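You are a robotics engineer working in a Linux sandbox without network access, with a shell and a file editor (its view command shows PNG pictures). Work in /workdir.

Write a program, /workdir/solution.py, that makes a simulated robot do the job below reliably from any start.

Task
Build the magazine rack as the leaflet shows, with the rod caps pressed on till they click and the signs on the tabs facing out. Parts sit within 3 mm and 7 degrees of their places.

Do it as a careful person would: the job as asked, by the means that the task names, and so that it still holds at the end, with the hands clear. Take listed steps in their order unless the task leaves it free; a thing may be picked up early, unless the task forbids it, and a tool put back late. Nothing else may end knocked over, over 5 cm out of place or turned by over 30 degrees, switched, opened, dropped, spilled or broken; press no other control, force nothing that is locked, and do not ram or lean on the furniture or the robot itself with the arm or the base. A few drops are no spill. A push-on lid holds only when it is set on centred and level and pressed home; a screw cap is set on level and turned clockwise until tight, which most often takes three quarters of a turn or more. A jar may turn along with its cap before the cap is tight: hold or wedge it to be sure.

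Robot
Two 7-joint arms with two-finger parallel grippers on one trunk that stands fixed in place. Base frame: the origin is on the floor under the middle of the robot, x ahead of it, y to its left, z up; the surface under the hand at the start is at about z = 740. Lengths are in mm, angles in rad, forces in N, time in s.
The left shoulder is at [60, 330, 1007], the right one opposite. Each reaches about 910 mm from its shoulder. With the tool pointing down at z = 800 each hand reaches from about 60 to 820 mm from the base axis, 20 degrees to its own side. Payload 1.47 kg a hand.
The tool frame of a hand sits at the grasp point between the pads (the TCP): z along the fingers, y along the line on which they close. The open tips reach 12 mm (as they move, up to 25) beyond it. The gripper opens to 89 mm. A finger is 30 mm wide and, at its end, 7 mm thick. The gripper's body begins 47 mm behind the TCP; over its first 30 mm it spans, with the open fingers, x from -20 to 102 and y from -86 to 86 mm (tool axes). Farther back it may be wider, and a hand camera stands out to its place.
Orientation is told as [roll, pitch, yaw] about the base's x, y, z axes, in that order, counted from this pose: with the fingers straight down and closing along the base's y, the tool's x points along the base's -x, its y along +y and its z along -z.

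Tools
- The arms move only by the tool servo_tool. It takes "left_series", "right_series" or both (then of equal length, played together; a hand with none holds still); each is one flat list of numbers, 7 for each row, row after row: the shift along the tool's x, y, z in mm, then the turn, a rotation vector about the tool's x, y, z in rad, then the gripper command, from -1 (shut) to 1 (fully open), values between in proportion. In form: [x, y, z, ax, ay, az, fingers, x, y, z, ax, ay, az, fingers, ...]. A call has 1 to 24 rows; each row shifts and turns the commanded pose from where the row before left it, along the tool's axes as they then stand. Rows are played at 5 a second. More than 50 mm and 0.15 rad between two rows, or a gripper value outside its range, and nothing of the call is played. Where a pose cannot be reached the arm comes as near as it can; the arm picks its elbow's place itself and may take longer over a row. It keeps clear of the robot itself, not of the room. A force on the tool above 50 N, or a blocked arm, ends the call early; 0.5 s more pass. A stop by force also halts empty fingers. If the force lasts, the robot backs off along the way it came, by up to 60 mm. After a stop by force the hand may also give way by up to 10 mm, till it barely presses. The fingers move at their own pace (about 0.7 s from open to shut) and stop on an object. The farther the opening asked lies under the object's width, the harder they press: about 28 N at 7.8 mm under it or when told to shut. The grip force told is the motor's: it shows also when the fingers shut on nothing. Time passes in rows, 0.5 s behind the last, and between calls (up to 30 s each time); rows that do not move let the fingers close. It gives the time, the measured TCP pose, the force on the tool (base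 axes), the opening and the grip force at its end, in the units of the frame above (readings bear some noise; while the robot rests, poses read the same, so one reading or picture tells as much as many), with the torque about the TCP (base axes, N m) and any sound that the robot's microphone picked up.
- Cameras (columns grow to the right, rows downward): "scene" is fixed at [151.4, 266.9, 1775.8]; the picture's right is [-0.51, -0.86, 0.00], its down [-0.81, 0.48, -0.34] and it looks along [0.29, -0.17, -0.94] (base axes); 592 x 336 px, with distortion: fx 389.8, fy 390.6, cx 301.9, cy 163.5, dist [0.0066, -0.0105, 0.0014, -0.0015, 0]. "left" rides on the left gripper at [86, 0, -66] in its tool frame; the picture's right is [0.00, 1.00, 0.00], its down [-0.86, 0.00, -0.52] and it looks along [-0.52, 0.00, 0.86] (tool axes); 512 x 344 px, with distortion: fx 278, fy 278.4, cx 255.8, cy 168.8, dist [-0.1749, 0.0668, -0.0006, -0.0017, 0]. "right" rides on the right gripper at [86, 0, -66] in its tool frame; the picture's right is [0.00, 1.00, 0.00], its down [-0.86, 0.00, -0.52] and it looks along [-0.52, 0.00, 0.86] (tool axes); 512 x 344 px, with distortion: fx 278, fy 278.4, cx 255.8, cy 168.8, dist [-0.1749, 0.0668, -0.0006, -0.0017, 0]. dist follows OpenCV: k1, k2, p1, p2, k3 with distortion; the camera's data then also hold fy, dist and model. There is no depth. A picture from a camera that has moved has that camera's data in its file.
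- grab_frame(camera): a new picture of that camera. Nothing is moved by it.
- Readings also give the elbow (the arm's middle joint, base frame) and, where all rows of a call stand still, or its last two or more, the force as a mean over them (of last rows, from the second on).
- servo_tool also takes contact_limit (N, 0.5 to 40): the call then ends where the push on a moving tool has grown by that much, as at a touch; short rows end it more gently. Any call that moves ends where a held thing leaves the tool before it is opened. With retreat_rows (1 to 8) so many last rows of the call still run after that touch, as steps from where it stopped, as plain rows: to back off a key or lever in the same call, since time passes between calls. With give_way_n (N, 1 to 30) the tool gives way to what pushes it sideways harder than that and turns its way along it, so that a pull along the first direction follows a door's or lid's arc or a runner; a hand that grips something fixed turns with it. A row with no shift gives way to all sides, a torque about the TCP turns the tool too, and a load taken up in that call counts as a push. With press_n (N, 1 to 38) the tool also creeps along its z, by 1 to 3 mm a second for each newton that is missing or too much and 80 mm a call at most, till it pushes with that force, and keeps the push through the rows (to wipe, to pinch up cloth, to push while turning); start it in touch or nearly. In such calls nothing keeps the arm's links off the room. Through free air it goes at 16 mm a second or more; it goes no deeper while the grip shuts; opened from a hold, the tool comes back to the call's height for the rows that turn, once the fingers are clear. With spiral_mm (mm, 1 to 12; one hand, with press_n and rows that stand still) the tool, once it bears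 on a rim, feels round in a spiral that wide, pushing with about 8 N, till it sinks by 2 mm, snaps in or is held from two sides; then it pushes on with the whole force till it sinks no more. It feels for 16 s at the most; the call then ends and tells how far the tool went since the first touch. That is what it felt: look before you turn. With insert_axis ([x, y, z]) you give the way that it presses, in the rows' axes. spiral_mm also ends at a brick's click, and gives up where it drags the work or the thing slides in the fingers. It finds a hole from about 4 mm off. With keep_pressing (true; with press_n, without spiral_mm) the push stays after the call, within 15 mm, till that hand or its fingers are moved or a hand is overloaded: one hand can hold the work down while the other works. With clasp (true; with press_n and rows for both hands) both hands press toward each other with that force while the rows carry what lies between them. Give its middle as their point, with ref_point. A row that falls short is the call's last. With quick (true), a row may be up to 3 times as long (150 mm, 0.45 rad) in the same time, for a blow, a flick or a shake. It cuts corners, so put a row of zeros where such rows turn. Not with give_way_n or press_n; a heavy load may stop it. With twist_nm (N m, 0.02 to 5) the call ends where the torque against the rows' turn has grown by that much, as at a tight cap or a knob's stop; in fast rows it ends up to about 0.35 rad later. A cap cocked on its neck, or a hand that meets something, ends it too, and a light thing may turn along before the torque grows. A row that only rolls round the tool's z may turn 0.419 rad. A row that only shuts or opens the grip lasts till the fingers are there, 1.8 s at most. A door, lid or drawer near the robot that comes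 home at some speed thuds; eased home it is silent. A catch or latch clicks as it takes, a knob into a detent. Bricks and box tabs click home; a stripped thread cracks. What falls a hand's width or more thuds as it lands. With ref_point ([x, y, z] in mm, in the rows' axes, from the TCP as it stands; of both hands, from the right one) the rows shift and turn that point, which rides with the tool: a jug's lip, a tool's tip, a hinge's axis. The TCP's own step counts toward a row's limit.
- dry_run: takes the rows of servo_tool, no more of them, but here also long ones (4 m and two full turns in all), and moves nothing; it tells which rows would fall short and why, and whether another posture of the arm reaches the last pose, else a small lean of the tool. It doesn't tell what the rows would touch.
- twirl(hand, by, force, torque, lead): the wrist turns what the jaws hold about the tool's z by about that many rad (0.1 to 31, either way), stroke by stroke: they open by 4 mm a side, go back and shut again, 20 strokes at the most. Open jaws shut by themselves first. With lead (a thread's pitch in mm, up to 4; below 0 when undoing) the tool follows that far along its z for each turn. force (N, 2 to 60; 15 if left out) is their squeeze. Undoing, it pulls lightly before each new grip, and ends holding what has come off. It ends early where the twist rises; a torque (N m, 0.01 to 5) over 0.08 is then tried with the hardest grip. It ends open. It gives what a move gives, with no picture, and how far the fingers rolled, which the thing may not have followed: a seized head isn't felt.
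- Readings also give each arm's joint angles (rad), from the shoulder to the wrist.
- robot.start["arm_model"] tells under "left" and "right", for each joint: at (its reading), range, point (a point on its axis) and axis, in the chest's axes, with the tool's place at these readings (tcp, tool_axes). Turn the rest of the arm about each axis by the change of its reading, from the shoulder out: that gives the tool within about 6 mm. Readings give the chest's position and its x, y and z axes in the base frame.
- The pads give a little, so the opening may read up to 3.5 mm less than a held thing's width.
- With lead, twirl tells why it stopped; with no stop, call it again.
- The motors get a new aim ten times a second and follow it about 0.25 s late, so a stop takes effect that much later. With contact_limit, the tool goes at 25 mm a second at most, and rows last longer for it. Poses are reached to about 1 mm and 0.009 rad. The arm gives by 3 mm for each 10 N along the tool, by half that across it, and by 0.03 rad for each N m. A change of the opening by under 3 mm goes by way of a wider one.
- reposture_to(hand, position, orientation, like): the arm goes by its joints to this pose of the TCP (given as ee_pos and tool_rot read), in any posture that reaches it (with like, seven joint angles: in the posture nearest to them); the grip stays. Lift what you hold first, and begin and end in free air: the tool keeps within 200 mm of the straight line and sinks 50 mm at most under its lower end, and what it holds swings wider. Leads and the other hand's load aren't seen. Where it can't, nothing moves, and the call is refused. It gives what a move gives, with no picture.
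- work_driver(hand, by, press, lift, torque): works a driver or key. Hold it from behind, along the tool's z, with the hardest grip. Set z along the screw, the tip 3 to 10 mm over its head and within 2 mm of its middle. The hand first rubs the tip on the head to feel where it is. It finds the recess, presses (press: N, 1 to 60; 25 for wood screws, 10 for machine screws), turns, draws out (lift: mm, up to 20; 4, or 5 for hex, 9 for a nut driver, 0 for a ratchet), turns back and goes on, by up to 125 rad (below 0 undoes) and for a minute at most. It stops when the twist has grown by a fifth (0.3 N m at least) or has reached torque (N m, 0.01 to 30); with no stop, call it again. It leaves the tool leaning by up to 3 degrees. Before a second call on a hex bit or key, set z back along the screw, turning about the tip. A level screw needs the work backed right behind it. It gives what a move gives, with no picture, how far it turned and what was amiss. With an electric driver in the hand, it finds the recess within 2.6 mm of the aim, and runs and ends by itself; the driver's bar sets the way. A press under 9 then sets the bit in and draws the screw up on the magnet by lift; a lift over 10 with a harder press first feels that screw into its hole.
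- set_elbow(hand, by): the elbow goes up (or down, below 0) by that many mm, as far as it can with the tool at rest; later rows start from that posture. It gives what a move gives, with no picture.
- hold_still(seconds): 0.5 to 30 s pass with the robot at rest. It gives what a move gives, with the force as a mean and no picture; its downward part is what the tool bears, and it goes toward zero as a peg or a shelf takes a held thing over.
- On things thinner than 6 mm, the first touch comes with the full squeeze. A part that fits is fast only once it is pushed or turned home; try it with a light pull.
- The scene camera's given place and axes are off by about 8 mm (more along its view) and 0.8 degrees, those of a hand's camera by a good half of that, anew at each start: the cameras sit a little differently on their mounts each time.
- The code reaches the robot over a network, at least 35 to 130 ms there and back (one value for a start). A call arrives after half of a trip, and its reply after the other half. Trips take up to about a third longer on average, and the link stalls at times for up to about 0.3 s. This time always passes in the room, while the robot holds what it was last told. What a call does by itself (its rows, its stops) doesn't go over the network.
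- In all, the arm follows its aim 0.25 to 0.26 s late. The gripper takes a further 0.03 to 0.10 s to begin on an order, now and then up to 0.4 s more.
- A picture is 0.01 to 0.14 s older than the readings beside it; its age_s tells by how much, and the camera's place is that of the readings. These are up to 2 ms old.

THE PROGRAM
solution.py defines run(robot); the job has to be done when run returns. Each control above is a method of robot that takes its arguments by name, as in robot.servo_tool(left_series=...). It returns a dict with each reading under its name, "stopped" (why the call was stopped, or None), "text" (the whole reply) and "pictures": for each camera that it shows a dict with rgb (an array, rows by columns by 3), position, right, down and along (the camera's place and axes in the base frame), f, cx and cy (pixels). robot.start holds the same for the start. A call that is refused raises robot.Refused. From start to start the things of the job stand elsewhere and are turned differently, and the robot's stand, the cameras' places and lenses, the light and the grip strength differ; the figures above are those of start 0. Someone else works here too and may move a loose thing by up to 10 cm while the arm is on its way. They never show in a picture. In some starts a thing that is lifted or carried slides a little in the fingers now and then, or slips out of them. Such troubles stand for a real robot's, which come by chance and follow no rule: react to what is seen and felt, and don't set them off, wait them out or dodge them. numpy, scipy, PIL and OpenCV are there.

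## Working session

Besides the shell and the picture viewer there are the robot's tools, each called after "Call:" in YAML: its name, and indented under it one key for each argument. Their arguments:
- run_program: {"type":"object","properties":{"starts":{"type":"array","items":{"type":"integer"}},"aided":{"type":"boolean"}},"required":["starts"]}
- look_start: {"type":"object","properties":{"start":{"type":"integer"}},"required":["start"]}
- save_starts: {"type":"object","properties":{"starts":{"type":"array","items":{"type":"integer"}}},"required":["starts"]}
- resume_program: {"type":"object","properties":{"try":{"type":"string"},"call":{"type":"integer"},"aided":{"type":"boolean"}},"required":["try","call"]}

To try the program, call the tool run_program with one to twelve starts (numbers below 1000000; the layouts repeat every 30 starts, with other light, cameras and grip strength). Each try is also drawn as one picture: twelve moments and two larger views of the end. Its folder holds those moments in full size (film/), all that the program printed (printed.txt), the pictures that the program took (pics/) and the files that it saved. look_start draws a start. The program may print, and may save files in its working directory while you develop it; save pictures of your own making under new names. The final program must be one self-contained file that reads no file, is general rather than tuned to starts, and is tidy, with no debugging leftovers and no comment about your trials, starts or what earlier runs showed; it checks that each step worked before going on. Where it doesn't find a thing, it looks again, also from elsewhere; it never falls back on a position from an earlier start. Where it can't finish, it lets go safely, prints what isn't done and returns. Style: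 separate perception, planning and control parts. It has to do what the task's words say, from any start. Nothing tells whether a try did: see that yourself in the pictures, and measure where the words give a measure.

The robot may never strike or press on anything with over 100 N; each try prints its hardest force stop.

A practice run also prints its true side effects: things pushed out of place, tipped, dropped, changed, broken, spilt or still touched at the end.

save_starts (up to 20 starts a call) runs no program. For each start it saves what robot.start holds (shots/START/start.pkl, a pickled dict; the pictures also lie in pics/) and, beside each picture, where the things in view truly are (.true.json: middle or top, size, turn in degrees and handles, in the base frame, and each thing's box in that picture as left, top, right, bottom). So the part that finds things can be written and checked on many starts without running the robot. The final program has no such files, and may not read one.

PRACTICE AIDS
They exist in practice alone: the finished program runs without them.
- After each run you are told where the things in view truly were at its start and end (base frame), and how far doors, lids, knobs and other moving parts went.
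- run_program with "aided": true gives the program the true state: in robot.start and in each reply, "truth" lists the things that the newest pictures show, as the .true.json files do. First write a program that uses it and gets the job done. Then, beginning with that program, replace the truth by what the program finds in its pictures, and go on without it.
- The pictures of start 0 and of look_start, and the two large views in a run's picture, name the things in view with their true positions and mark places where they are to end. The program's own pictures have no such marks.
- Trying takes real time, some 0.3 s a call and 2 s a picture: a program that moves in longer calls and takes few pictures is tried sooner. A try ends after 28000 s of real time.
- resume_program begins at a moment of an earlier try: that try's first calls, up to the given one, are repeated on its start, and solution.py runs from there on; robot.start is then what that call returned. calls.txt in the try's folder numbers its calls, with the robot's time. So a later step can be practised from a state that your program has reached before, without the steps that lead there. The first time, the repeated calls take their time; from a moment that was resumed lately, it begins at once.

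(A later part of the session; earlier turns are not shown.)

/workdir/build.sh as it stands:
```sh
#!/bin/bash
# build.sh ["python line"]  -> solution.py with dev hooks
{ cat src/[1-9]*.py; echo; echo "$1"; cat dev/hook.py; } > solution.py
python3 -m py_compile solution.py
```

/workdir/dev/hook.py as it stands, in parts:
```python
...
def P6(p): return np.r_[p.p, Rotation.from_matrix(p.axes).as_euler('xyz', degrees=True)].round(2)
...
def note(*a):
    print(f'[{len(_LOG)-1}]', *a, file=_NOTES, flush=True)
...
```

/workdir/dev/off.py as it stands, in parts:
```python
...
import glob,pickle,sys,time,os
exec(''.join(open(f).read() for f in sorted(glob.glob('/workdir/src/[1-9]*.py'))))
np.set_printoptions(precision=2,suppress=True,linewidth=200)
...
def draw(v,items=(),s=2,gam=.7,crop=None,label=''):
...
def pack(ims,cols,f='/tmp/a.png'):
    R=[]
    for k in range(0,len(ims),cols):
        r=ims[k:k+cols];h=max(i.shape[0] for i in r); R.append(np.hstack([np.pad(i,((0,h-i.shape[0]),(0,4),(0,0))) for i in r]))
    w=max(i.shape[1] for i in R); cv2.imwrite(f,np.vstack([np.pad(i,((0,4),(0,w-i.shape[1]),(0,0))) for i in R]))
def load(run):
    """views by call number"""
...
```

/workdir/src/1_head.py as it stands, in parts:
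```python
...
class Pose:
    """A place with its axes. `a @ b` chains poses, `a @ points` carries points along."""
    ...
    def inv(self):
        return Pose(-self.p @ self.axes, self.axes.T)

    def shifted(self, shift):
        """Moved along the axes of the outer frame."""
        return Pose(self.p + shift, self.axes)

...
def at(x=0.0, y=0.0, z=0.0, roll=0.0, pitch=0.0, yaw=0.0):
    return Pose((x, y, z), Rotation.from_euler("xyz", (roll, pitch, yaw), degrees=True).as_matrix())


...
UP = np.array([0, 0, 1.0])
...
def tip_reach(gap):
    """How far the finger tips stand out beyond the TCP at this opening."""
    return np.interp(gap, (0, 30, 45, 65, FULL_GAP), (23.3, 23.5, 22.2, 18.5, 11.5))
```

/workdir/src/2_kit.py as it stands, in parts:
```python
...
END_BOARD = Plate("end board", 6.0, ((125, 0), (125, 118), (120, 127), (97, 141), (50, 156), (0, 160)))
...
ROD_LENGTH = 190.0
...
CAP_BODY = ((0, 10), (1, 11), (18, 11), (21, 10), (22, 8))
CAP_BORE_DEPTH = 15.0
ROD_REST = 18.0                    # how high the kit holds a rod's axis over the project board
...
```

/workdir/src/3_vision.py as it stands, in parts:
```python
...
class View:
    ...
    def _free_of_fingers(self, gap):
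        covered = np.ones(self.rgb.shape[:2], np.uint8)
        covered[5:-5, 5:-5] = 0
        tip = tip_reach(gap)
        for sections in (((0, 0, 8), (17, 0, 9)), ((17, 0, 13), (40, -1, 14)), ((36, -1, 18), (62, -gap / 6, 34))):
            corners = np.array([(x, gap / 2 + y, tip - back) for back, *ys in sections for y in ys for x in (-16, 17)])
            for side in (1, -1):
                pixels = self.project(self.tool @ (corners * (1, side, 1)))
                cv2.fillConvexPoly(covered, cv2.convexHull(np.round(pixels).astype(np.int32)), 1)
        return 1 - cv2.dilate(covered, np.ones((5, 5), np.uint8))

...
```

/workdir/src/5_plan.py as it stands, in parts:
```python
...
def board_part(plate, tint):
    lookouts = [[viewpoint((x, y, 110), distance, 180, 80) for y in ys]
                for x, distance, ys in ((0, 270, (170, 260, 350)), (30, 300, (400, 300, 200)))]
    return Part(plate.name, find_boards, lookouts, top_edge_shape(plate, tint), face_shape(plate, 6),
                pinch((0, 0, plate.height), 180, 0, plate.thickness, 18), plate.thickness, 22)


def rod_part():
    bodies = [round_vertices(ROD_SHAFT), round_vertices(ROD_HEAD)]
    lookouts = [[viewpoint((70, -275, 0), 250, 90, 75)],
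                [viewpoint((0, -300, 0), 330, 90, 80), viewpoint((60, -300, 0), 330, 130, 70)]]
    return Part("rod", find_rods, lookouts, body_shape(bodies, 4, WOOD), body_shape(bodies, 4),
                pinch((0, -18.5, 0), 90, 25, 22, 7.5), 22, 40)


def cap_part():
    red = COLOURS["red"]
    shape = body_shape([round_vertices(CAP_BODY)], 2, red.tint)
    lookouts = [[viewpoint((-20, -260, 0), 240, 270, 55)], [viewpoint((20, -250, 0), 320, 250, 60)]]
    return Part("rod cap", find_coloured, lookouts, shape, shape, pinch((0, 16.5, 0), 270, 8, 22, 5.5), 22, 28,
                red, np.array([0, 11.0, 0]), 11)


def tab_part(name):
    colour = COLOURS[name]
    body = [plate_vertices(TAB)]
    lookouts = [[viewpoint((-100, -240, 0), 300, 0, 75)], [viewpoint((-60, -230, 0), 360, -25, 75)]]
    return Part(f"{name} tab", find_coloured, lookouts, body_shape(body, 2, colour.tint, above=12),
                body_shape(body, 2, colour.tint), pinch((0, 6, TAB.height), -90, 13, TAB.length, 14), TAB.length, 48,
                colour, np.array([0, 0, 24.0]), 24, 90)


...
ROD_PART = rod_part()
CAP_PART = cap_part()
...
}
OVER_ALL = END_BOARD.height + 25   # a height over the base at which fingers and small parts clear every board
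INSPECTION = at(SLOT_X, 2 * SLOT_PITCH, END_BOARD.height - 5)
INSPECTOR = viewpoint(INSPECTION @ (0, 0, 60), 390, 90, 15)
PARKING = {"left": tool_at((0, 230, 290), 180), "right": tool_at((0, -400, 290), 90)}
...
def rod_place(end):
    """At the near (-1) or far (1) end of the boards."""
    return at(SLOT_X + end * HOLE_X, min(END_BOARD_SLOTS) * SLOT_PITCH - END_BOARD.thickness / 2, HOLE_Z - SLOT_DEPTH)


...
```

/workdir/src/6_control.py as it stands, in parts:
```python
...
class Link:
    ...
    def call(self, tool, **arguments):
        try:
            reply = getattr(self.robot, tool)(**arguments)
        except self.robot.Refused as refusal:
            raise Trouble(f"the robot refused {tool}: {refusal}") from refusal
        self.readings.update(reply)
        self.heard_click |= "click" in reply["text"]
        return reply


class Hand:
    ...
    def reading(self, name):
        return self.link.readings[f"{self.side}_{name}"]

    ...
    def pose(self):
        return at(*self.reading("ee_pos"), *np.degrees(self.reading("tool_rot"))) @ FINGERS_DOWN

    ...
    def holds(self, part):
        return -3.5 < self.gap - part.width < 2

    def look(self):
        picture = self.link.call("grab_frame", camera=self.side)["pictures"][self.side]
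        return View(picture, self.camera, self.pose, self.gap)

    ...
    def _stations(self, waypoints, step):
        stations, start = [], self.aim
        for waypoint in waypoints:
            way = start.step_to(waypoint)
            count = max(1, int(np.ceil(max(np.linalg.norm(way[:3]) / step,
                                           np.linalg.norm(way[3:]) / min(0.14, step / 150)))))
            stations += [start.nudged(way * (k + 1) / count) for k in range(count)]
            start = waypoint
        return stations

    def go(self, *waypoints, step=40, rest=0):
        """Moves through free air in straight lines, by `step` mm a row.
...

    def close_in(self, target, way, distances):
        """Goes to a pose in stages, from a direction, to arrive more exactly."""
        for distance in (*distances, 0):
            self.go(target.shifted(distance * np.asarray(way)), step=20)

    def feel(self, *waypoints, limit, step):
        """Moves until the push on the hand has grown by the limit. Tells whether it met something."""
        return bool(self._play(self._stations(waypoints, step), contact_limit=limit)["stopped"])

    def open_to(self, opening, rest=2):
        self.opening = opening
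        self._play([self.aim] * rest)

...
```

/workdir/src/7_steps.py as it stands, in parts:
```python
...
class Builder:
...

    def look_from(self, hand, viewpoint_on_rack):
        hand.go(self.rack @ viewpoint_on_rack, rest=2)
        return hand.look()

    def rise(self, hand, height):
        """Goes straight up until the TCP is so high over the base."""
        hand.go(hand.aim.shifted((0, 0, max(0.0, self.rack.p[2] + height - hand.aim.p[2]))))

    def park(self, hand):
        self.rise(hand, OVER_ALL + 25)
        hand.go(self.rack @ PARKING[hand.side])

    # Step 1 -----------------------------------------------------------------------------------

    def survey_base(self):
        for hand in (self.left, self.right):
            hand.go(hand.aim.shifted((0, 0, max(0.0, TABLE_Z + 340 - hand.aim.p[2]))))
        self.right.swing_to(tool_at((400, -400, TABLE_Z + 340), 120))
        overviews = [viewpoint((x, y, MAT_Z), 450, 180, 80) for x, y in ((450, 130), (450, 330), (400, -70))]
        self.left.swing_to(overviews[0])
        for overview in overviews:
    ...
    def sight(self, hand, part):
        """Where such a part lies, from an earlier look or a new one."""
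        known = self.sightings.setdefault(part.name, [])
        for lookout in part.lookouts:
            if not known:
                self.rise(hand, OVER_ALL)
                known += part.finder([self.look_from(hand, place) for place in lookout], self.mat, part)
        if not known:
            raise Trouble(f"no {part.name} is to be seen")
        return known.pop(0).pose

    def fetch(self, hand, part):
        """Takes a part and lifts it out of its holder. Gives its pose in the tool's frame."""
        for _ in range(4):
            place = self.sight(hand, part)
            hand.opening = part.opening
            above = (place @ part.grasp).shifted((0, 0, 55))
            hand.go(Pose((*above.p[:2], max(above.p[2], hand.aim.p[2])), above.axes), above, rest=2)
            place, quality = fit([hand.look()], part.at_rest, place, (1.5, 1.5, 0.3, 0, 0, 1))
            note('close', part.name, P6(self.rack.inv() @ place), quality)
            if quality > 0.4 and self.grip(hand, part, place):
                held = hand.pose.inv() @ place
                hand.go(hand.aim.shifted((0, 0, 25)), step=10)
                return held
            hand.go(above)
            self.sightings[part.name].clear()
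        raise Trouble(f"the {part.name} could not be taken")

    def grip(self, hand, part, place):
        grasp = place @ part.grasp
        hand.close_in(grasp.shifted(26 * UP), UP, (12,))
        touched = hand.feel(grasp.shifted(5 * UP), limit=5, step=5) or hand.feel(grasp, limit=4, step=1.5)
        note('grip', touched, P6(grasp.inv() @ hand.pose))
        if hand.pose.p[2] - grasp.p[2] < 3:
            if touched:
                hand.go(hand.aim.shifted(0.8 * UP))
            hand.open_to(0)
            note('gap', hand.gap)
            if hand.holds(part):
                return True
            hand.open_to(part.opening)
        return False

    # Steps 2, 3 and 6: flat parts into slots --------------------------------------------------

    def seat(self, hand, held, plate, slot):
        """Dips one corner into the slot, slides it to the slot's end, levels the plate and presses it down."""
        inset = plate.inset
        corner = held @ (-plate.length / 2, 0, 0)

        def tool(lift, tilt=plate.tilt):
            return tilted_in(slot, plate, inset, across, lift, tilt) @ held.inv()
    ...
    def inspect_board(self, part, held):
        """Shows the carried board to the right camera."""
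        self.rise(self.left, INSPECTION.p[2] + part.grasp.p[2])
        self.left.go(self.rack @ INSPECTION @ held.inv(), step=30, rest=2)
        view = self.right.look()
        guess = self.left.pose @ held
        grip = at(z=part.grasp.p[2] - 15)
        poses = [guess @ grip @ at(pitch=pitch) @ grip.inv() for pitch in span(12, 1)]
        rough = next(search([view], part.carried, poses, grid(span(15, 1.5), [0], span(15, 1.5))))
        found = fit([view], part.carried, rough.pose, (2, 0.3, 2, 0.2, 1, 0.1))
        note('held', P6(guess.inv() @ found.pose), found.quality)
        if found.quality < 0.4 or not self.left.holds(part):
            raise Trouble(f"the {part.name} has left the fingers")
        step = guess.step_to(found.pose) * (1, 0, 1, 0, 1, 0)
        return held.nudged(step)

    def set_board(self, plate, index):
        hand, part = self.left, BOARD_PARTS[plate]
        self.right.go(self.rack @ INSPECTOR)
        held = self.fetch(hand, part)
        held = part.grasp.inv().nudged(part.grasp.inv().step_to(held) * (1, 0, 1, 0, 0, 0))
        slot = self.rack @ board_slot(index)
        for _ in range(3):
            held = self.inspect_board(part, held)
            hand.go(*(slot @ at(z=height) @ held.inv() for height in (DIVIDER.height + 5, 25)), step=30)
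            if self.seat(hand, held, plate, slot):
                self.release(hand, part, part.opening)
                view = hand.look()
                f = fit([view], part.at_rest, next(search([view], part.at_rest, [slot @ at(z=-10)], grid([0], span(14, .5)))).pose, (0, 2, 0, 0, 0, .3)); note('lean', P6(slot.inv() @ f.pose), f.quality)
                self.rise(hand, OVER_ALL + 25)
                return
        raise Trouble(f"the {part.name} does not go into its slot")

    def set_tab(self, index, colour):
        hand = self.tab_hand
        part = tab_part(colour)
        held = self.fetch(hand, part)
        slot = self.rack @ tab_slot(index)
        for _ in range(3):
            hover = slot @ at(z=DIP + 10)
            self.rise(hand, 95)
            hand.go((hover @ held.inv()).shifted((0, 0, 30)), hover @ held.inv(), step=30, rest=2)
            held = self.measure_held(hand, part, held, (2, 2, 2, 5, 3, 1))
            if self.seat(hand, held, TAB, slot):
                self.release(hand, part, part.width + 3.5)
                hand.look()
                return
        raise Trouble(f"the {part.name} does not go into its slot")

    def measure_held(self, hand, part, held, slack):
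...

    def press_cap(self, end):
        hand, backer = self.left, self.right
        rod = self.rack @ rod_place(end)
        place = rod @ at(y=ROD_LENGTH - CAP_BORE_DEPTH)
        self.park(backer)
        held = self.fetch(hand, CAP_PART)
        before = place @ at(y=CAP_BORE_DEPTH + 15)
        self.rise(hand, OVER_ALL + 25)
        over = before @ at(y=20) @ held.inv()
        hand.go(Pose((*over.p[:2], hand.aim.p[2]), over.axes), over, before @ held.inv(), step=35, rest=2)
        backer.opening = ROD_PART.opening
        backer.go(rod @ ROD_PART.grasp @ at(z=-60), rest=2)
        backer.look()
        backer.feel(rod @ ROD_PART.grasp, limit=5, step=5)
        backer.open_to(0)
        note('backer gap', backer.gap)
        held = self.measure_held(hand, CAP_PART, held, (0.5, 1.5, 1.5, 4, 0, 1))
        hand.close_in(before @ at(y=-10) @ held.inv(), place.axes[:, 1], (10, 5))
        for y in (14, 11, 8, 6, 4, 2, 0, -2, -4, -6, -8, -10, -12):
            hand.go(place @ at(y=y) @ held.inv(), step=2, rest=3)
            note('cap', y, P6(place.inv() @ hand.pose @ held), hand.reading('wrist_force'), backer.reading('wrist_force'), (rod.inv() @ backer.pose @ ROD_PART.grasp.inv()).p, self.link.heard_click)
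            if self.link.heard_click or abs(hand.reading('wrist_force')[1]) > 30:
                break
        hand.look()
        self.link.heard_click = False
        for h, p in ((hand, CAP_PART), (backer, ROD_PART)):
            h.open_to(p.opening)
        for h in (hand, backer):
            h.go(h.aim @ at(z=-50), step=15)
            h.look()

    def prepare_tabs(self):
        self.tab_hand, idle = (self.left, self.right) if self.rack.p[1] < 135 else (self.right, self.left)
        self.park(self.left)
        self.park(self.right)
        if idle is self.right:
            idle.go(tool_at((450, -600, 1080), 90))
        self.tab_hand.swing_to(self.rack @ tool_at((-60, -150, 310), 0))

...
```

View /workdir/runs/013_start3/film.png

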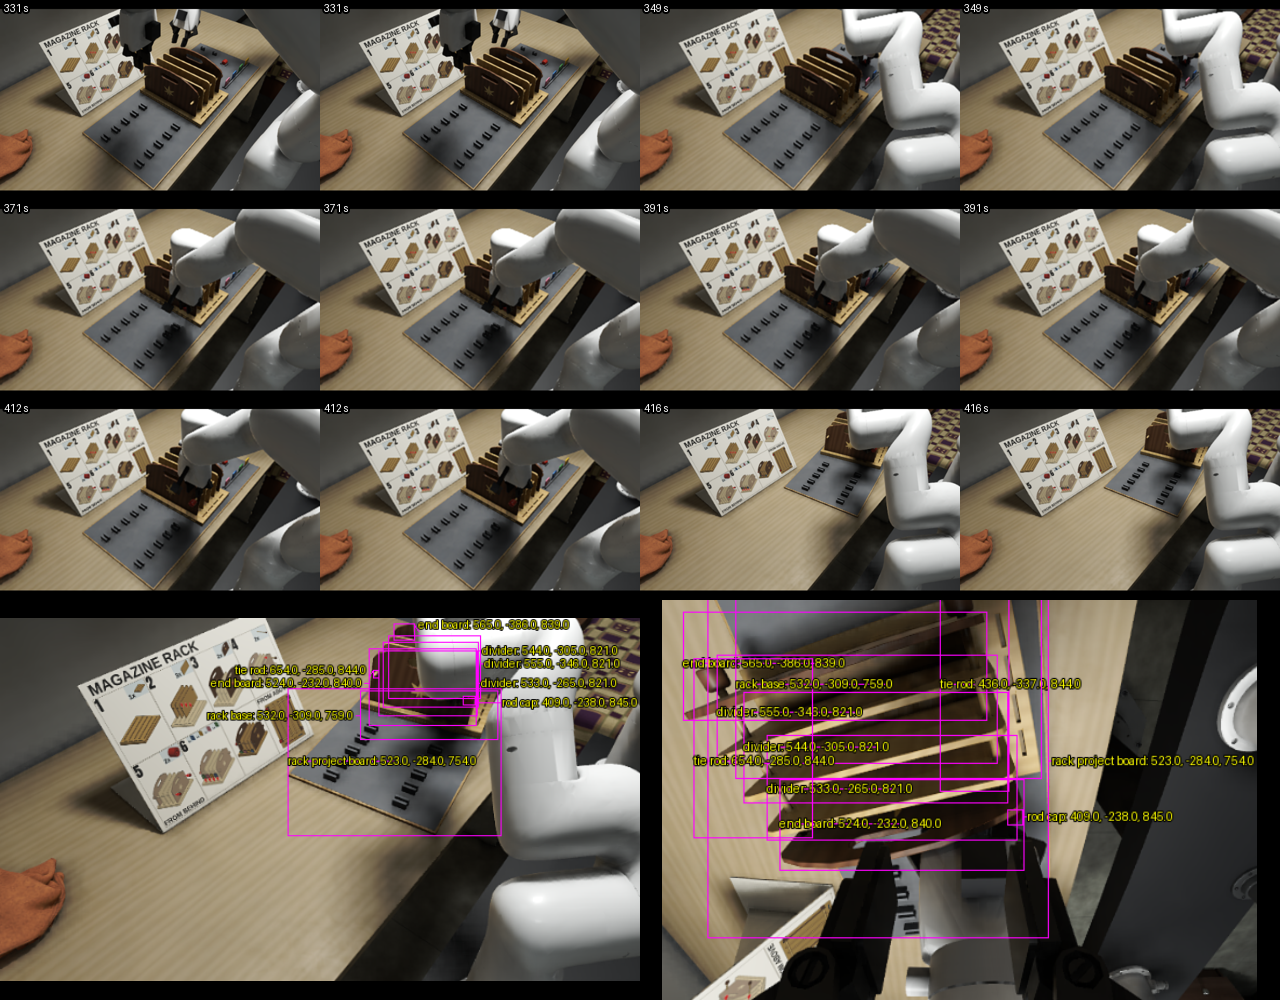

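```bash
cd /workdir; sed -n '/^262 /,$p' runs/013_start3/trace.txt | cut -c1-190; python3 -c "
import pickle;l=pickle.load(open('runs/013_start3/log.pk','rb'));print([k for k in l[268][2]], l[268][2].get('heard'))"
```

```text
262 servo  t379.8 l n1 [365.1, 196.5, 864.7] [ -0.1  -7.9 -90.3] F[0.5, 0.3, 0.2] T[-0.01, -0.02, -0.01] g22.0 e1300
263 servo  t380.6 l n1 [364.8, 191.0, 864.6] [  0.3  -7.6 -90.3] F[0.0, 0.8, -0.2] T[0.01, 0.02, 0.03] g22.0 e1301
264 servo  t381.5 l n1 [365.2, 185.7, 864.5] [  0.2  -7.6 -90.3] F[-0.7, 0.4, -0.4] T[0.02, -0.01, 0.0] g22.0 e1301
265 servo  t383.3 l n6 [364.7, 179.9, 865.0] [ -0.1  -7.9 -90.7] F[-0.4, 0.1, 0.5] T[0.01, -0.02, -0.01] g22.0 e1303
266 servo  t385.0 l n5 [364.9, 176.7, 865.1] [ -0.1  -7.9 -90.7] F[0.2, -0.5, -0.5] T[-0.02, 0.0, 0.03] g22.0 e1299
267 servo  t386.6 l n5 [364.5, 173.8, 864.9] [  0.3  -7.6 -90.2] F[-0.5, 1.4, 0.5] T[0.04, 0.02, 0.0] g22.0 e1299
268 servo  t388.1 l n4 [365.0, 172.3, 865.1] [  0.3  -7.6 -90.3] F[0.0, 2.0, 0.9] T[0.03, 0.02, -0.03] g22.0 e1301 heard: snap
269 servo  t389.7 l n5 [365.3, 171.0, 864.8] [  0.1  -7.7 -90.5] F[0.4, 5.0, 0.6] T[0.05, 0.02, 0.01] g22.0 e1304
270 servo  t391.4 l n5 [364.8, 169.9, 865.0] [  0.   -7.6 -90.4] F[1.0, 8.1, 0.6] T[0.06, 0.03, -0.03] g22.0 e1304
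271 servo  t393.0 l n5 [365.2, 168.6, 864.9] [  0.   -7.5 -90.3] F[0.2, 10.7, 0.7] T[0.15, 0.01, -0.03] g22.0 e1303
272 servo  t394.7 l n5 [364.7, 166.7, 865.1] [  0.   -7.3 -90.2] F[0.9, 14.9, 1.7] T[0.22, -0.05, 0.03] g22.0 e1304
273 servo  t396.4 l n5 [364.8, 164.9, 864.6] [  0.2  -7.6 -90.2] F[0.7, 16.1, 1.5] T[0.35, 0.0, 0.1] g22.0 e1304
274 servo  t398.1 l n5 [364.9, 162.1, 864.8] [  0.1  -7.6 -90.1] F[1.2, 17.2, 2.6] T[0.39, -0.02, 0.08] g22.0 e1305
275 servo  t399.8 l n5 [364.8, 161.1, 864.7] [  0.   -7.5 -90.1] F[-0.5, 20.1, 2.4] T[0.39, -0.04, 0.03] g22.0 e1303
276 servo  t401.4 l n5 [364.7, 159.1, 864.8] [  0.   -7.7 -90.4] F[0.1, 22.3, 3.1] T[0.46, -0.02, 0.11] g22.0 e1305
277 servo  t403.1 l n5 [364.9, 157.7, 864.5] [  0.1  -7.6 -90.1] F[2.7, 27.1, 3.7] T[0.52, -0.03, 0.15] g22.0 e1304
278 grab_ {'camera': 'left'}
279 servo  t404.4 l n2 [363.7, 150.0, 863.7] [  0.2  -8.3 -90.9] F[-1.4, 7.0, 0.7] T[0.19, 0.02, 0.08] g28.7 e1304
280 servo  t405.7 r n2 [364.3, -51.3, 858.4] [  0.1 -25.1  90. ] F[-0.4, -1.9, -0.8] T[-0.03, 0.01, 0.02] g39.8 e1304
281 servo  t407.1 l n4 [364.4, 155.3, 913.3] [  0.4  -8.7 -91.2] F[0.5, 0.8, 0.6] T[-0.02, 0.01, -0.03] g28.7 e1298
282 grab_ {'camera': 'left'}
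283 servo  t408.7 r n4 [364.7, -72.5, 904.1] [  0.  -25.2  90. ] F[-0.3, -0.1, 0.6] T[-0.03, 0.03, 0.0] g39.8 e1301
284 grab_ {'camera': 'right'}
285 servo  t409.9 r n2 [363.8, -73.1, 979.5] [ -0.1 -25.1  90. ] F[-0.2, -0.2, 0.5] T[0.04, 0.01, -0.01] g39.8 e1293
286 servo  t412.1 r n8 [466.2, -339.4, 1059.9] [ 0.2  0.  90.1] F[-0.1, 0.5, -0.9] T[-0.03, 0.03, -0.03] g39.8 e1304
287 servo  t415.7 l n15 [443.9, -231.4, 846.0] [ -0.4  -8.3 -89.9] F[-0.9, 4.6, -1.2] T[0.04, -0.02, -0.05] g29.2 e1180 stops so far: 1, the hardest at 50 N stopped in row 15 (left hand): th
['stopped', 'text', 'time_s', 'left_ee_pos', 'left_tool_rot', 'left_wrist_force', 'left_mean force', 'left_torque', 'left_finger_gap', 'left_finger_force', 'left_joint angles', 'left_elbow', 'right_ee_pos', 'right_tool_rot', 'right_wrist_force', 'right_mean force', 'right_torque', 'right_finger_gap', 'right_finger_force', 'right_joint angles', 'right_elbow', "left joints allow a turn about the tool's z of", 'chest position', 'chest axes', 'heard', 'pictures'] snap
```

```bash
cd /workdir; python3 - <<'E'
p='/workdir/src/'
s=open(p+'6_control.py').read()
s=s.replace('''        self.heard_click |= "click" in reply["text"]
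''','''        self.heard_click |= any(sound in str(reply.get("heard")) for sound in ("snap", "click"))
''')
s=s.replace('''    def close_in(''','''    def travel(self, target, over, step=40, rest=0):
        """Goes up, across and down, with the TCP no lower than `over` on the way across."""
        corners = [pose.shifted(UP * max(0.0, over - pose.p[2])) for pose in (self.aim, target)]
        self.go(*corners, target, step=step, rest=rest)

    def close_in(''')
s=s.replace('''            count = max(1, int(np.ceil(max(np.linalg.norm(way[:3]) / step,
                                           np.linalg.norm(way[3:]) / min(0.14, step / 150)))))
''','''            count = int(np.ceil(max(np.linalg.norm(way[:3]) / step, np.linalg.norm(way[3:]) / min(0.14, step / 150))
                                - 1e-3))
''').replace("        return stations\n","        return stations or [self.aim]\n")
open(p+'6_control.py','w').write(s)

s=open(p+'5_plan.py').read().replace("270, 8, 22, 5.5), 22, 28,","270, 8, 22, 3.5), 22, 29,")
s=s.replace("OVER_ALL = END_BOARD.height + 25   # a height over the base at which fingers and small parts clear every board","OVER_ALL = END_BOARD.height + 45   # with the TCP so high over the base, a hand and a small part clear every board")
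open(p+'5_plan.py','w').write(s)
s=open(p+'2_kit.py').read().replace("CAP_BORE_DEPTH = 15.0","CAP_BORE_DEPTH = 13.5"); open(p+'2_kit.py','w').write(s)

s=open(p+'7_steps.py').read()
a=s.index("    def look_from("); b=s.index("    # Step 1")
s=s[:a]+'''    def travel(self, hand, target, **options):
        hand.travel(target, self.rack.p[2] + OVER_ALL, **options)

    def look_from(self, hand, viewpoint_on_rack):
        self.travel(hand, self.rack @ viewpoint_on_rack, rest=2)
        return hand.look()

    def park(self, hand):
        self.travel(hand, self.rack @ PARKING[hand.side])

'''+s[b:]
s=s.replace("                self.rise(hand, OVER_ALL)\n","")
s=s.replace("            hand.go(Pose((*above.p[:2], max(above.p[2], hand.aim.p[2])), above.axes), above, rest=2)\n","            self.travel(hand, above, rest=2)\n")
s=s.replace('''        self.rise(self.left, INSPECTION.p[2] + part.grasp.p[2])
        self.left.go(self.rack @ INSPECTION @ held.inv(), step=30, rest=2)
''','''        shown = self.rack @ INSPECTION @ held.inv()
        self.left.travel(shown, shown.p[2], step=30, rest=2)
''')
s=s.replace("                self.rise(hand, OVER_ALL + 25)\n                return","                return")
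s=s.replace("        self.right.go(self.rack @ INSPECTOR)\n","        self.travel(self.right, self.rack @ INSPECTOR)\n")
s=s.replace('''            self.rise(hand, 95)
            hand.go((hover @ held.inv()).shifted((0, 0, 30)), hover @ held.inv(), step=30, rest=2)
''','''            self.travel(hand, hover @ held.inv(), step=30, rest=2)
''')
a=s.index("    def press_cap("); b=s.index("    def prepare_tabs")
s=s[:a]+'''    def press_cap(self, end):
        hand, backer = self.left, self.right
        rod = self.rack @ rod_place(end) @ at(y=-1)
        place = rod @ at(y=ROD_LENGTH - CAP_BORE_DEPTH)
        outward = place.axes[:, 1]
        self.park(backer)
        held = self.fetch(hand, CAP_PART)
        self.travel(hand, place @ at(y=45) @ held.inv(), step=35, rest=2)
        backer.opening = ROD_PART.opening
        self.travel(backer, rod @ ROD_PART.grasp @ at(z=-60), rest=2)
        backer.look()
        backer.feel(rod @ ROD_PART.grasp, limit=5, step=5)
        backer.open_to(0)
        note('backer gap', backer.gap)
        held = self.measure_held(hand, CAP_PART, held, (0.5, 1.5, 1.5, 4, 0, 1))
        hand.close_in(place @ at(y=22) @ held.inv(), outward, (12, 6))
        self.link.heard_click = False
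        met = hand.feel(place @ at(y=-14) @ held.inv(), limit=9, step=1.5)
        st = lambda t: note(t, P6(place.inv() @ hand.pose @ held), hand.reading('wrist_force'), backer.reading('wrist_force'), (rod.inv() @ backer.pose @ ROD_PART.grasp.inv()).p, self.link.heard_click)
        st(met)
        hand.look()
        met = hand.feel(hand.aim.shifted(12 * outward), limit=8, step=1.5)
        st(met)
        hand.go(hand.aim, rest=2); st('rest')
        for h, p in ((hand, CAP_PART), (backer, ROD_PART)):
            h.open_to(p.opening)
        for h in (hand, backer):
            h.go(h.aim @ at(z=-50), step=15)
            h.look()

'''+s[b:]
open(p+'7_steps.py','w').write(s)
E
grep -n "rise" src/7_steps.py; ./build.sh "FROM=('011_start3',230,'near cap')"
```

```text
(no output)
```

Call:
resume_program:
  try: "011_start3"
  call: 230

```text
start 3: the program ran to its end; ended at 398 s after 40 calls; force stops 0; side effects: none; picture: runs/014_start3/film.png
truly, at the start (base frame, mm): end board middle [465.0, 367.0, 829.0], turned -90.0 degrees; divider middle [465.0, 415.0, 811.0], turned -90.0 degrees; divider middle [465.0, 319.0, 811.0], turned -90.0 degrees; divider middle [465.0, 223.0, 811.0], turned -90.0 degrees; end board middle [465.0, 271.0, 829.0], turned -90.0 degrees; tie rod middle [516.0, -205.0, 767.0], turned 0.0 degrees; tie rod middle [586.0, -205.0, 767.0], turned 0.0 degrees; season tab middle [355.0, -231.0, 769.0], turned -90.0 degrees; season tab middle [355.0, -105.0, 769.0], turned -90.0 degrees; season tab middle [355.0, -294.0, 769.0], turned -90.0 degrees; season tab middle [355.0, -168.0, 769.0], turned -90.0 degrees; rod cap middle [440.0, -159.0, 760.0], turned -90.0 degrees; rod cap middle [440.0, -239.0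, 760.0], turned -90.0 degrees; rack base middle [465.0, 60.0, 759.0], turned -90.0 degrees; rack project board middle [465.0, 60.0, 754.0], turned -90.0 degrees; rack leaflet middle [784.0, 187.0, 873.0], turned -93.0 degrees
truly, at the end (base frame, mm): end board middle [476.0, -24.0, 839.0], turned -90.0 degrees; divider middle [477.0, 18.0, 821.0], turned -90.0 degrees; divider middle [477.0, 102.0, 821.0], turned -90.0 degrees; divider middle [477.0, 60.0, 821.0], turned -90.0 degrees; end board middle [477.0, 144.0, 839.0], turned -90.0 degrees; tie rod middle [589.0, 53.0, 843.0], turned 0.0 degrees; tie rod middle [364.0, 58.0, 843.0], turned 0.0 degrees; season tab middle [355.0, -231.0, 769.0], turned -90.0 degrees; season tab middle [355.0, -105.0, 769.0], turned -90.0 degrees; season tab middle [355.0, -294.0, 769.0], turned -90.0 degrees; season tab middle [355.0, -168.0, 769.0], turned -90.0 degrees; rod cap middle [440.0, -159.0, 760.0], turned -7.0 degrees; rod cap middle [365.0, 176.0, 760.0], turned 96.0 degrees; rack base middle [465.0, 60.0, 759.0], turned -90.0 degrees; rack project board middle [465.0, 60.0, 754.0], turned -90.0 degrees
Not done: far cap, since the left hand did not get through: stopped in row 2 (left hand): the held thing left the tool; the commanded pose is now the measured one
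```

```bash
cd /workdir; d=$(ls -d runs/* | tail -1); echo $d; cut -c1-200 $d/notes.txt; tail -5 $d/printed.txt; grep -i -E "click|sound|heard" $d/trace.txt | cut -c1-300
```

```text
runs/014_start3
[230] ===== near cap
[233] cand [ 439.67 -170.74  759.74    0.53   -0.     -0.54] 0.93
[233] cand [ 439.74 -251.59  759.62    0.19   -0.01    0.31] 1.0
[235] close rod cap [ -25.15 -311.13   -8.81    0.21    0.     -0.37] 0.9354838709677419
[239] grip False [ 0.74  0.57 -1.17 -0.    0.01 -0.04]
[240] gap 21.9
[246] backer gap 21.6
[247] held [-0.03  1.38  1.26  1.51 -0.01  0.93] 0.7741935483870968
[251] True [-0.29  4.45  0.64  0.51 -0.16  0.3 ] [0.5, 0.6, 0.7] [0.1, -0.5, 1.1] [-0.77 -3.25  0.44] True
[253] False [-0.1  16.71  0.28  0.11  0.13  0.25] [0.5, 0.3, -0.6] [0.3, 1.0, -0.4] [-0.67 -3.22  0.39] True
[254] rest [-0.04 16.81  0.28  0.11  0.24  0.24] [-0.6, 0.0, -0.5] [-0.6, -0.2, -0.6] [-0.67 -3.22  0.39] True
[260] ===== far cap
[263] close rod cap [ -25.45 -231.45   -8.73    0.54    0.01   -1.38] 0.8225806451612904
[267] grip False [-0.12 -0.13 -0.37  0.03  0.25  0.26]
[268] gap 29.3
[270] Not done: far cap, since the left hand did not get through: stopped in row 2 (left hand): the held thing left the tool; the commanded pose is now the measured one
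Not done: far cap, since the left hand did not get through: stopped in row 2 (left hand): the held thing left the tool; the commanded pose is now the measured one
251 servo {'contact_limit': 9} t372.6 l n24 [364.8, 171.9, 864.0] [  0.2  -9.1 -90.7] F[0.5, 0.6, 0.7] T[0.07, -0.02, 0.09] g21.9 e1300 heard: snap stopped in row 15 (left hand): the force on the tool changed by as much as was asked; the commanded pose now lies on the row's line, as far along as the
253 servo {'contact_limit': 8} t375.1 l n8 [365.1, 184.3, 863.5] [ -0.1  -9.5 -90.7] F[0.5, 0.3, -0.6] T[0.0, 0.04, 0.01] g21.9 e1300 heard: pop
```

```bash
cd /workdir; sed -n '/^262 /,$p' runs/014_start3/trace.txt | cut -c1-190; cat > /tmp/t.py <<'E'
exec(open('/workdir/dev/off.py').read())
log,V=load('014_start3')
pack([draw(V[i],s=1,label=i) for i in (235,245,247,252,258,263) if i in V],3)
print([i for i in V if i>230])
for i in range(264,271): print(i,log[i][2]['left_finger_force'])
E
python3 /tmp/t.py
```

```text
262 servo  t388.8 l n17 [439.1, -152.2, 834.0] [  0.2  -7.6 -90.7] F[0.1, -0.4, -0.3] T[0.01, -0.03, -0.01] g29.4 e1224
263 grab_ {'camera': 'left'}
264 servo  t389.8 l n1 [440.1, -152.3, 818.8] [  0.2  -7.6 -91.2] F[-0.2, 0.5, -0.1] T[0.01, -0.01, -0.01] g29.4 e1217
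265 servo  t390.7 l n1 [440.0, -151.6, 806.2] [ -0.1  -7.2 -91.7] F[0.4, 0.5, -0.5] T[0.05, 0.01, -0.01] g29.4 e1213
266 servo {'contact_limit': 5} t392.3 l n5 [439.1, -152.0, 784.9] [ -0.1  -7.2 -91.7] F[-0.2, -0.2, 0.7] T[0.03, 0.0, -0.02] g29.4 e1205
267 servo {'contact_limit': 4} t393.8 l n4 [439.8, -152.2, 780.2] [  0.   -7.2 -91.6] F[0.9, 0.4, 2.1] T[-0.02, -0.06, -0.02] g29.8 e1201
268 servo  t395.0 l n2 [439.8, -152.3, 780.3] [  0.1  -7.2 -91.3] F[0.2, -0.3, 3.9] T[-0.02, -0.02, -0.16] g29.3 e1201
269 servo  t396.6 l n2 [439.9, -151.8, 779.7] [  0.   -7.5 -91.3] F[3.0, 1.1, 0.3] T[0.0, -0.01, 0.03] g30.3 e1204
270 servo  t397.6 l n2 [439.1, -154.5, 798.4] [  0.6  -8.1 -91.5] F[-0.6, -0.1, 3.0] T[0.06, 0.07, 0.02] g28.8 e1212 stopped in row 2 (left hand): the held thing left the tool; the commanded
[233, 235, 244, 247, 252, 258, 260, 263]
264 0.1
265 0.1
266 0.1
267 0.5
268 27.7
269 2.8
270 0.1
```

View /tmp/a.png

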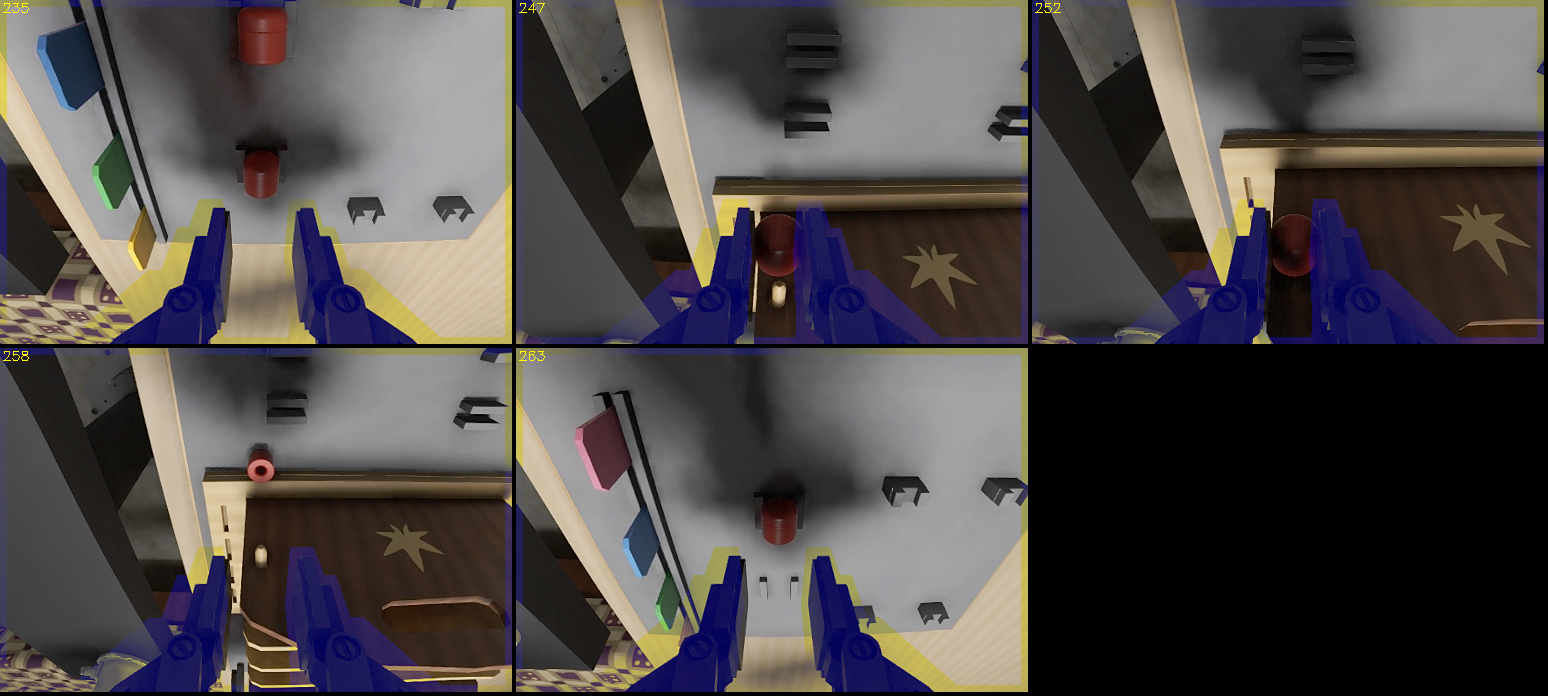

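View /workdir/runs/014_start3/film.png

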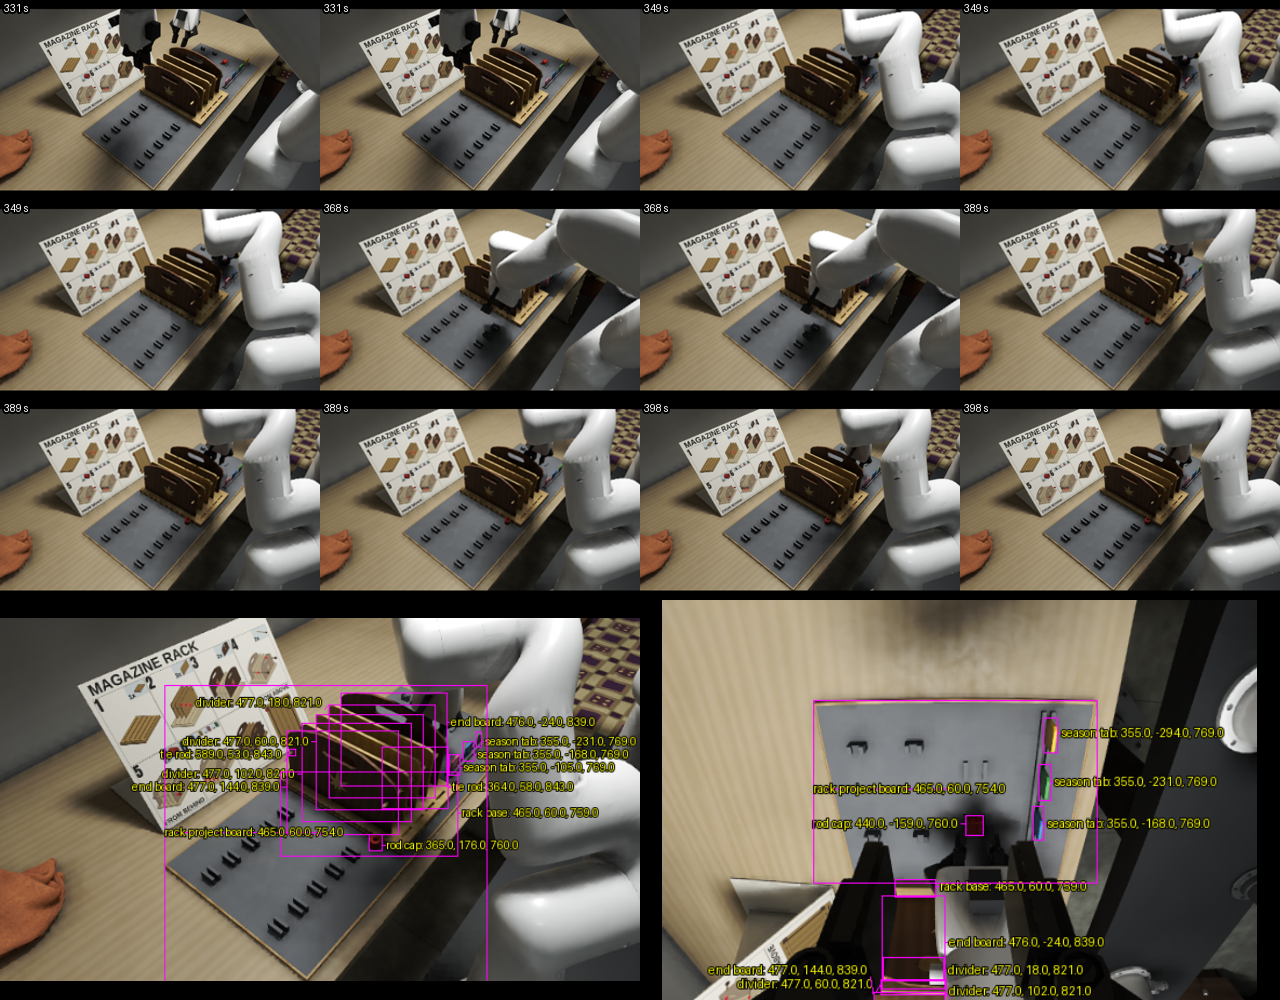

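```bash
cd /workdir; python3 - <<'E'
p='/workdir/src/'
s=open(p+'1_head.py').read().replace("(23.3, 23.5, 22.2, 18.5, 11.5)","(25, 25, 23.5, 19.5, 12)"); open(p+'1_head.py','w').write(s)
s=open(p+'5_plan.py').read()
s=s.replace("270, 8, 22, 3.5), 22, 29,","270, 8, 22, 3.8), 22, 40,").replace("90, 25, 22, 7.5)","90, 25, 22, 9)").replace("plate.thickness, 18)","plate.thickness, 19.5)").replace("TAB.length, 14)","TAB.length, 15)")
open(p+'5_plan.py','w').write(s)
s=open(p+'3_vision.py').read().replace("tip = tip_reach(gap)\n","tip = tip_reach(gap) - 1.3\n"); open(p+'3_vision.py','w').write(s)
s=open(p+'7_steps.py').read()
a=s.index("    def grip("); b=s.index("    # Steps 2, 3")
s=s[:a]+'''    def grip(self, hand, part, place):
        """Shuts the fingers on a part; a little higher, if they catch on its holder."""
        grasp = place @ part.grasp
        hand.close_in(grasp.shifted(28 * UP), UP, (12,))
        if hand.feel(grasp, limit=5, step=4):
            return False
        for lift in (0, 1, 2):
            if lift:
                hand.go(grasp.shifted(lift * UP))
            hand.open_to(0)
            note('grip', lift, hand.gap, P6(grasp.inv() @ hand.pose))
            if hand.holds(part):
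                return True
            hand.open_to(part.opening)
        return False

'''+s[b:]
a=s.index("        met = hand.feel(place @ at(y=-14)"); b=s.index("    def prepare_tabs")
s=s[:a]+'''        met = hand.feel(place @ at(y=-16) @ held.inv(), limit=14, step=1.5)
        backer.aim = backer.pose
        st = lambda t: note(t, P6(place.inv() @ hand.pose @ held), hand.reading('wrist_force'), backer.reading('wrist_force'), (rod.inv() @ backer.pose @ ROD_PART.grasp.inv()).p, self.link.heard_click)
        st(met)
        if end < 0:
            a0 = hand.aim
            for k in range(1, 9):
                hand.go(a0.shifted(k * outward), rest=4); hand.aim = a0.shifted(k * outward); st(('pull', k, self.link.readings.get('heard')))
                if self.link.readings.get('heard') == 'pop': break
            met = hand.feel(place @ at(y=-16) @ held.inv(), limit=14, step=1.5)
            backer.aim = backer.pose
            st(met)
        for h, p in ((hand, CAP_PART), (backer, ROD_PART)):
            h.open_to(p.opening)
        for h in (hand, backer):
            h.go(h.aim @ at(z=-50), step=15)
            h.look()

'''+s[b:]
open(p+'7_steps.py','w').write(s)
E
./build.sh "FROM=('011_start3',230,'near cap')"
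```

```text
(no output)
```

Call:
resume_program:
  try: "011_start3"
  call: 230

```text
start 3: the program ran to its end; ended at 575 s after 137 calls; force stops 0; side effects: rack summer is still touched; rack spring is still touched; picture: runs/015_start3/film.png
truly, at the start (base frame, mm): end board middle [465.0, 367.0, 829.0], turned -90.0 degrees; divider middle [465.0, 415.0, 811.0], turned -90.0 degrees; divider middle [465.0, 319.0, 811.0], turned -90.0 degrees; divider middle [465.0, 223.0, 811.0], turned -90.0 degrees; end board middle [465.0, 271.0, 829.0], turned -90.0 degrees; tie rod middle [516.0, -205.0, 767.0], turned 0.0 degrees; tie rod middle [586.0, -205.0, 767.0], turned 0.0 degrees; season tab middle [355.0, -231.0, 769.0], turned -90.0 degrees; season tab middle [355.0, -105.0, 769.0], turned -90.0 degrees; season tab middle [355.0, -294.0, 769.0], turned -90.0 degrees; season tab middle [355.0, -168.0, 769.0], turned -90.0 degrees; rod cap middle [440.0, -159.0, 760.0], turned -90.0 degrees; rod cap middle [440.0, -239.0, 760.0], turned -90.0 degrees; rack base middle [465.0, 60.0, 759.0], turned -90.0 degrees; rack project board middle [465.0, 60.0, 754.0], turned -90.0 degrees; rack leaflet middle [784.0, 187.0, 873.0], turned -93.0 degrees
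truly, at the end (base frame, mm): end board middle [475.0, -23.0, 839.0], turned -91.0 degrees; divider middle [475.0, 14.0, 821.0], turned -91.0 degrees; divider middle [477.0, 98.0, 821.0], turned -91.0 degrees; divider middle [476.0, 56.0, 821.0], turned -91.0 degrees; end board middle [477.0, 135.0, 839.0], turned -91.0 degrees; tie rod middle [588.0, 55.0, 843.0], turned -1.0 degrees; tie rod middle [364.0, 52.0, 843.0], turned -1.0 degrees; season tab middle [331.0, 122.0, 779.0], turned -91.0 degrees; season tab middle [330.0, 79.0, 784.0], turned -90.0 degrees; rod cap middle [589.0, 158.0, 843.0], turned 179.0 degrees; rod cap middle [365.0, 155.0, 843.0], turned 178.0 degrees; rack base middle [464.0, 56.0, 759.0], turned -91.0 degrees; rack project board middle [465.0, 60.0, 754.0], turned -90.0 degrees
Not done: pink tab, since the pink tab does not go into its slot
```

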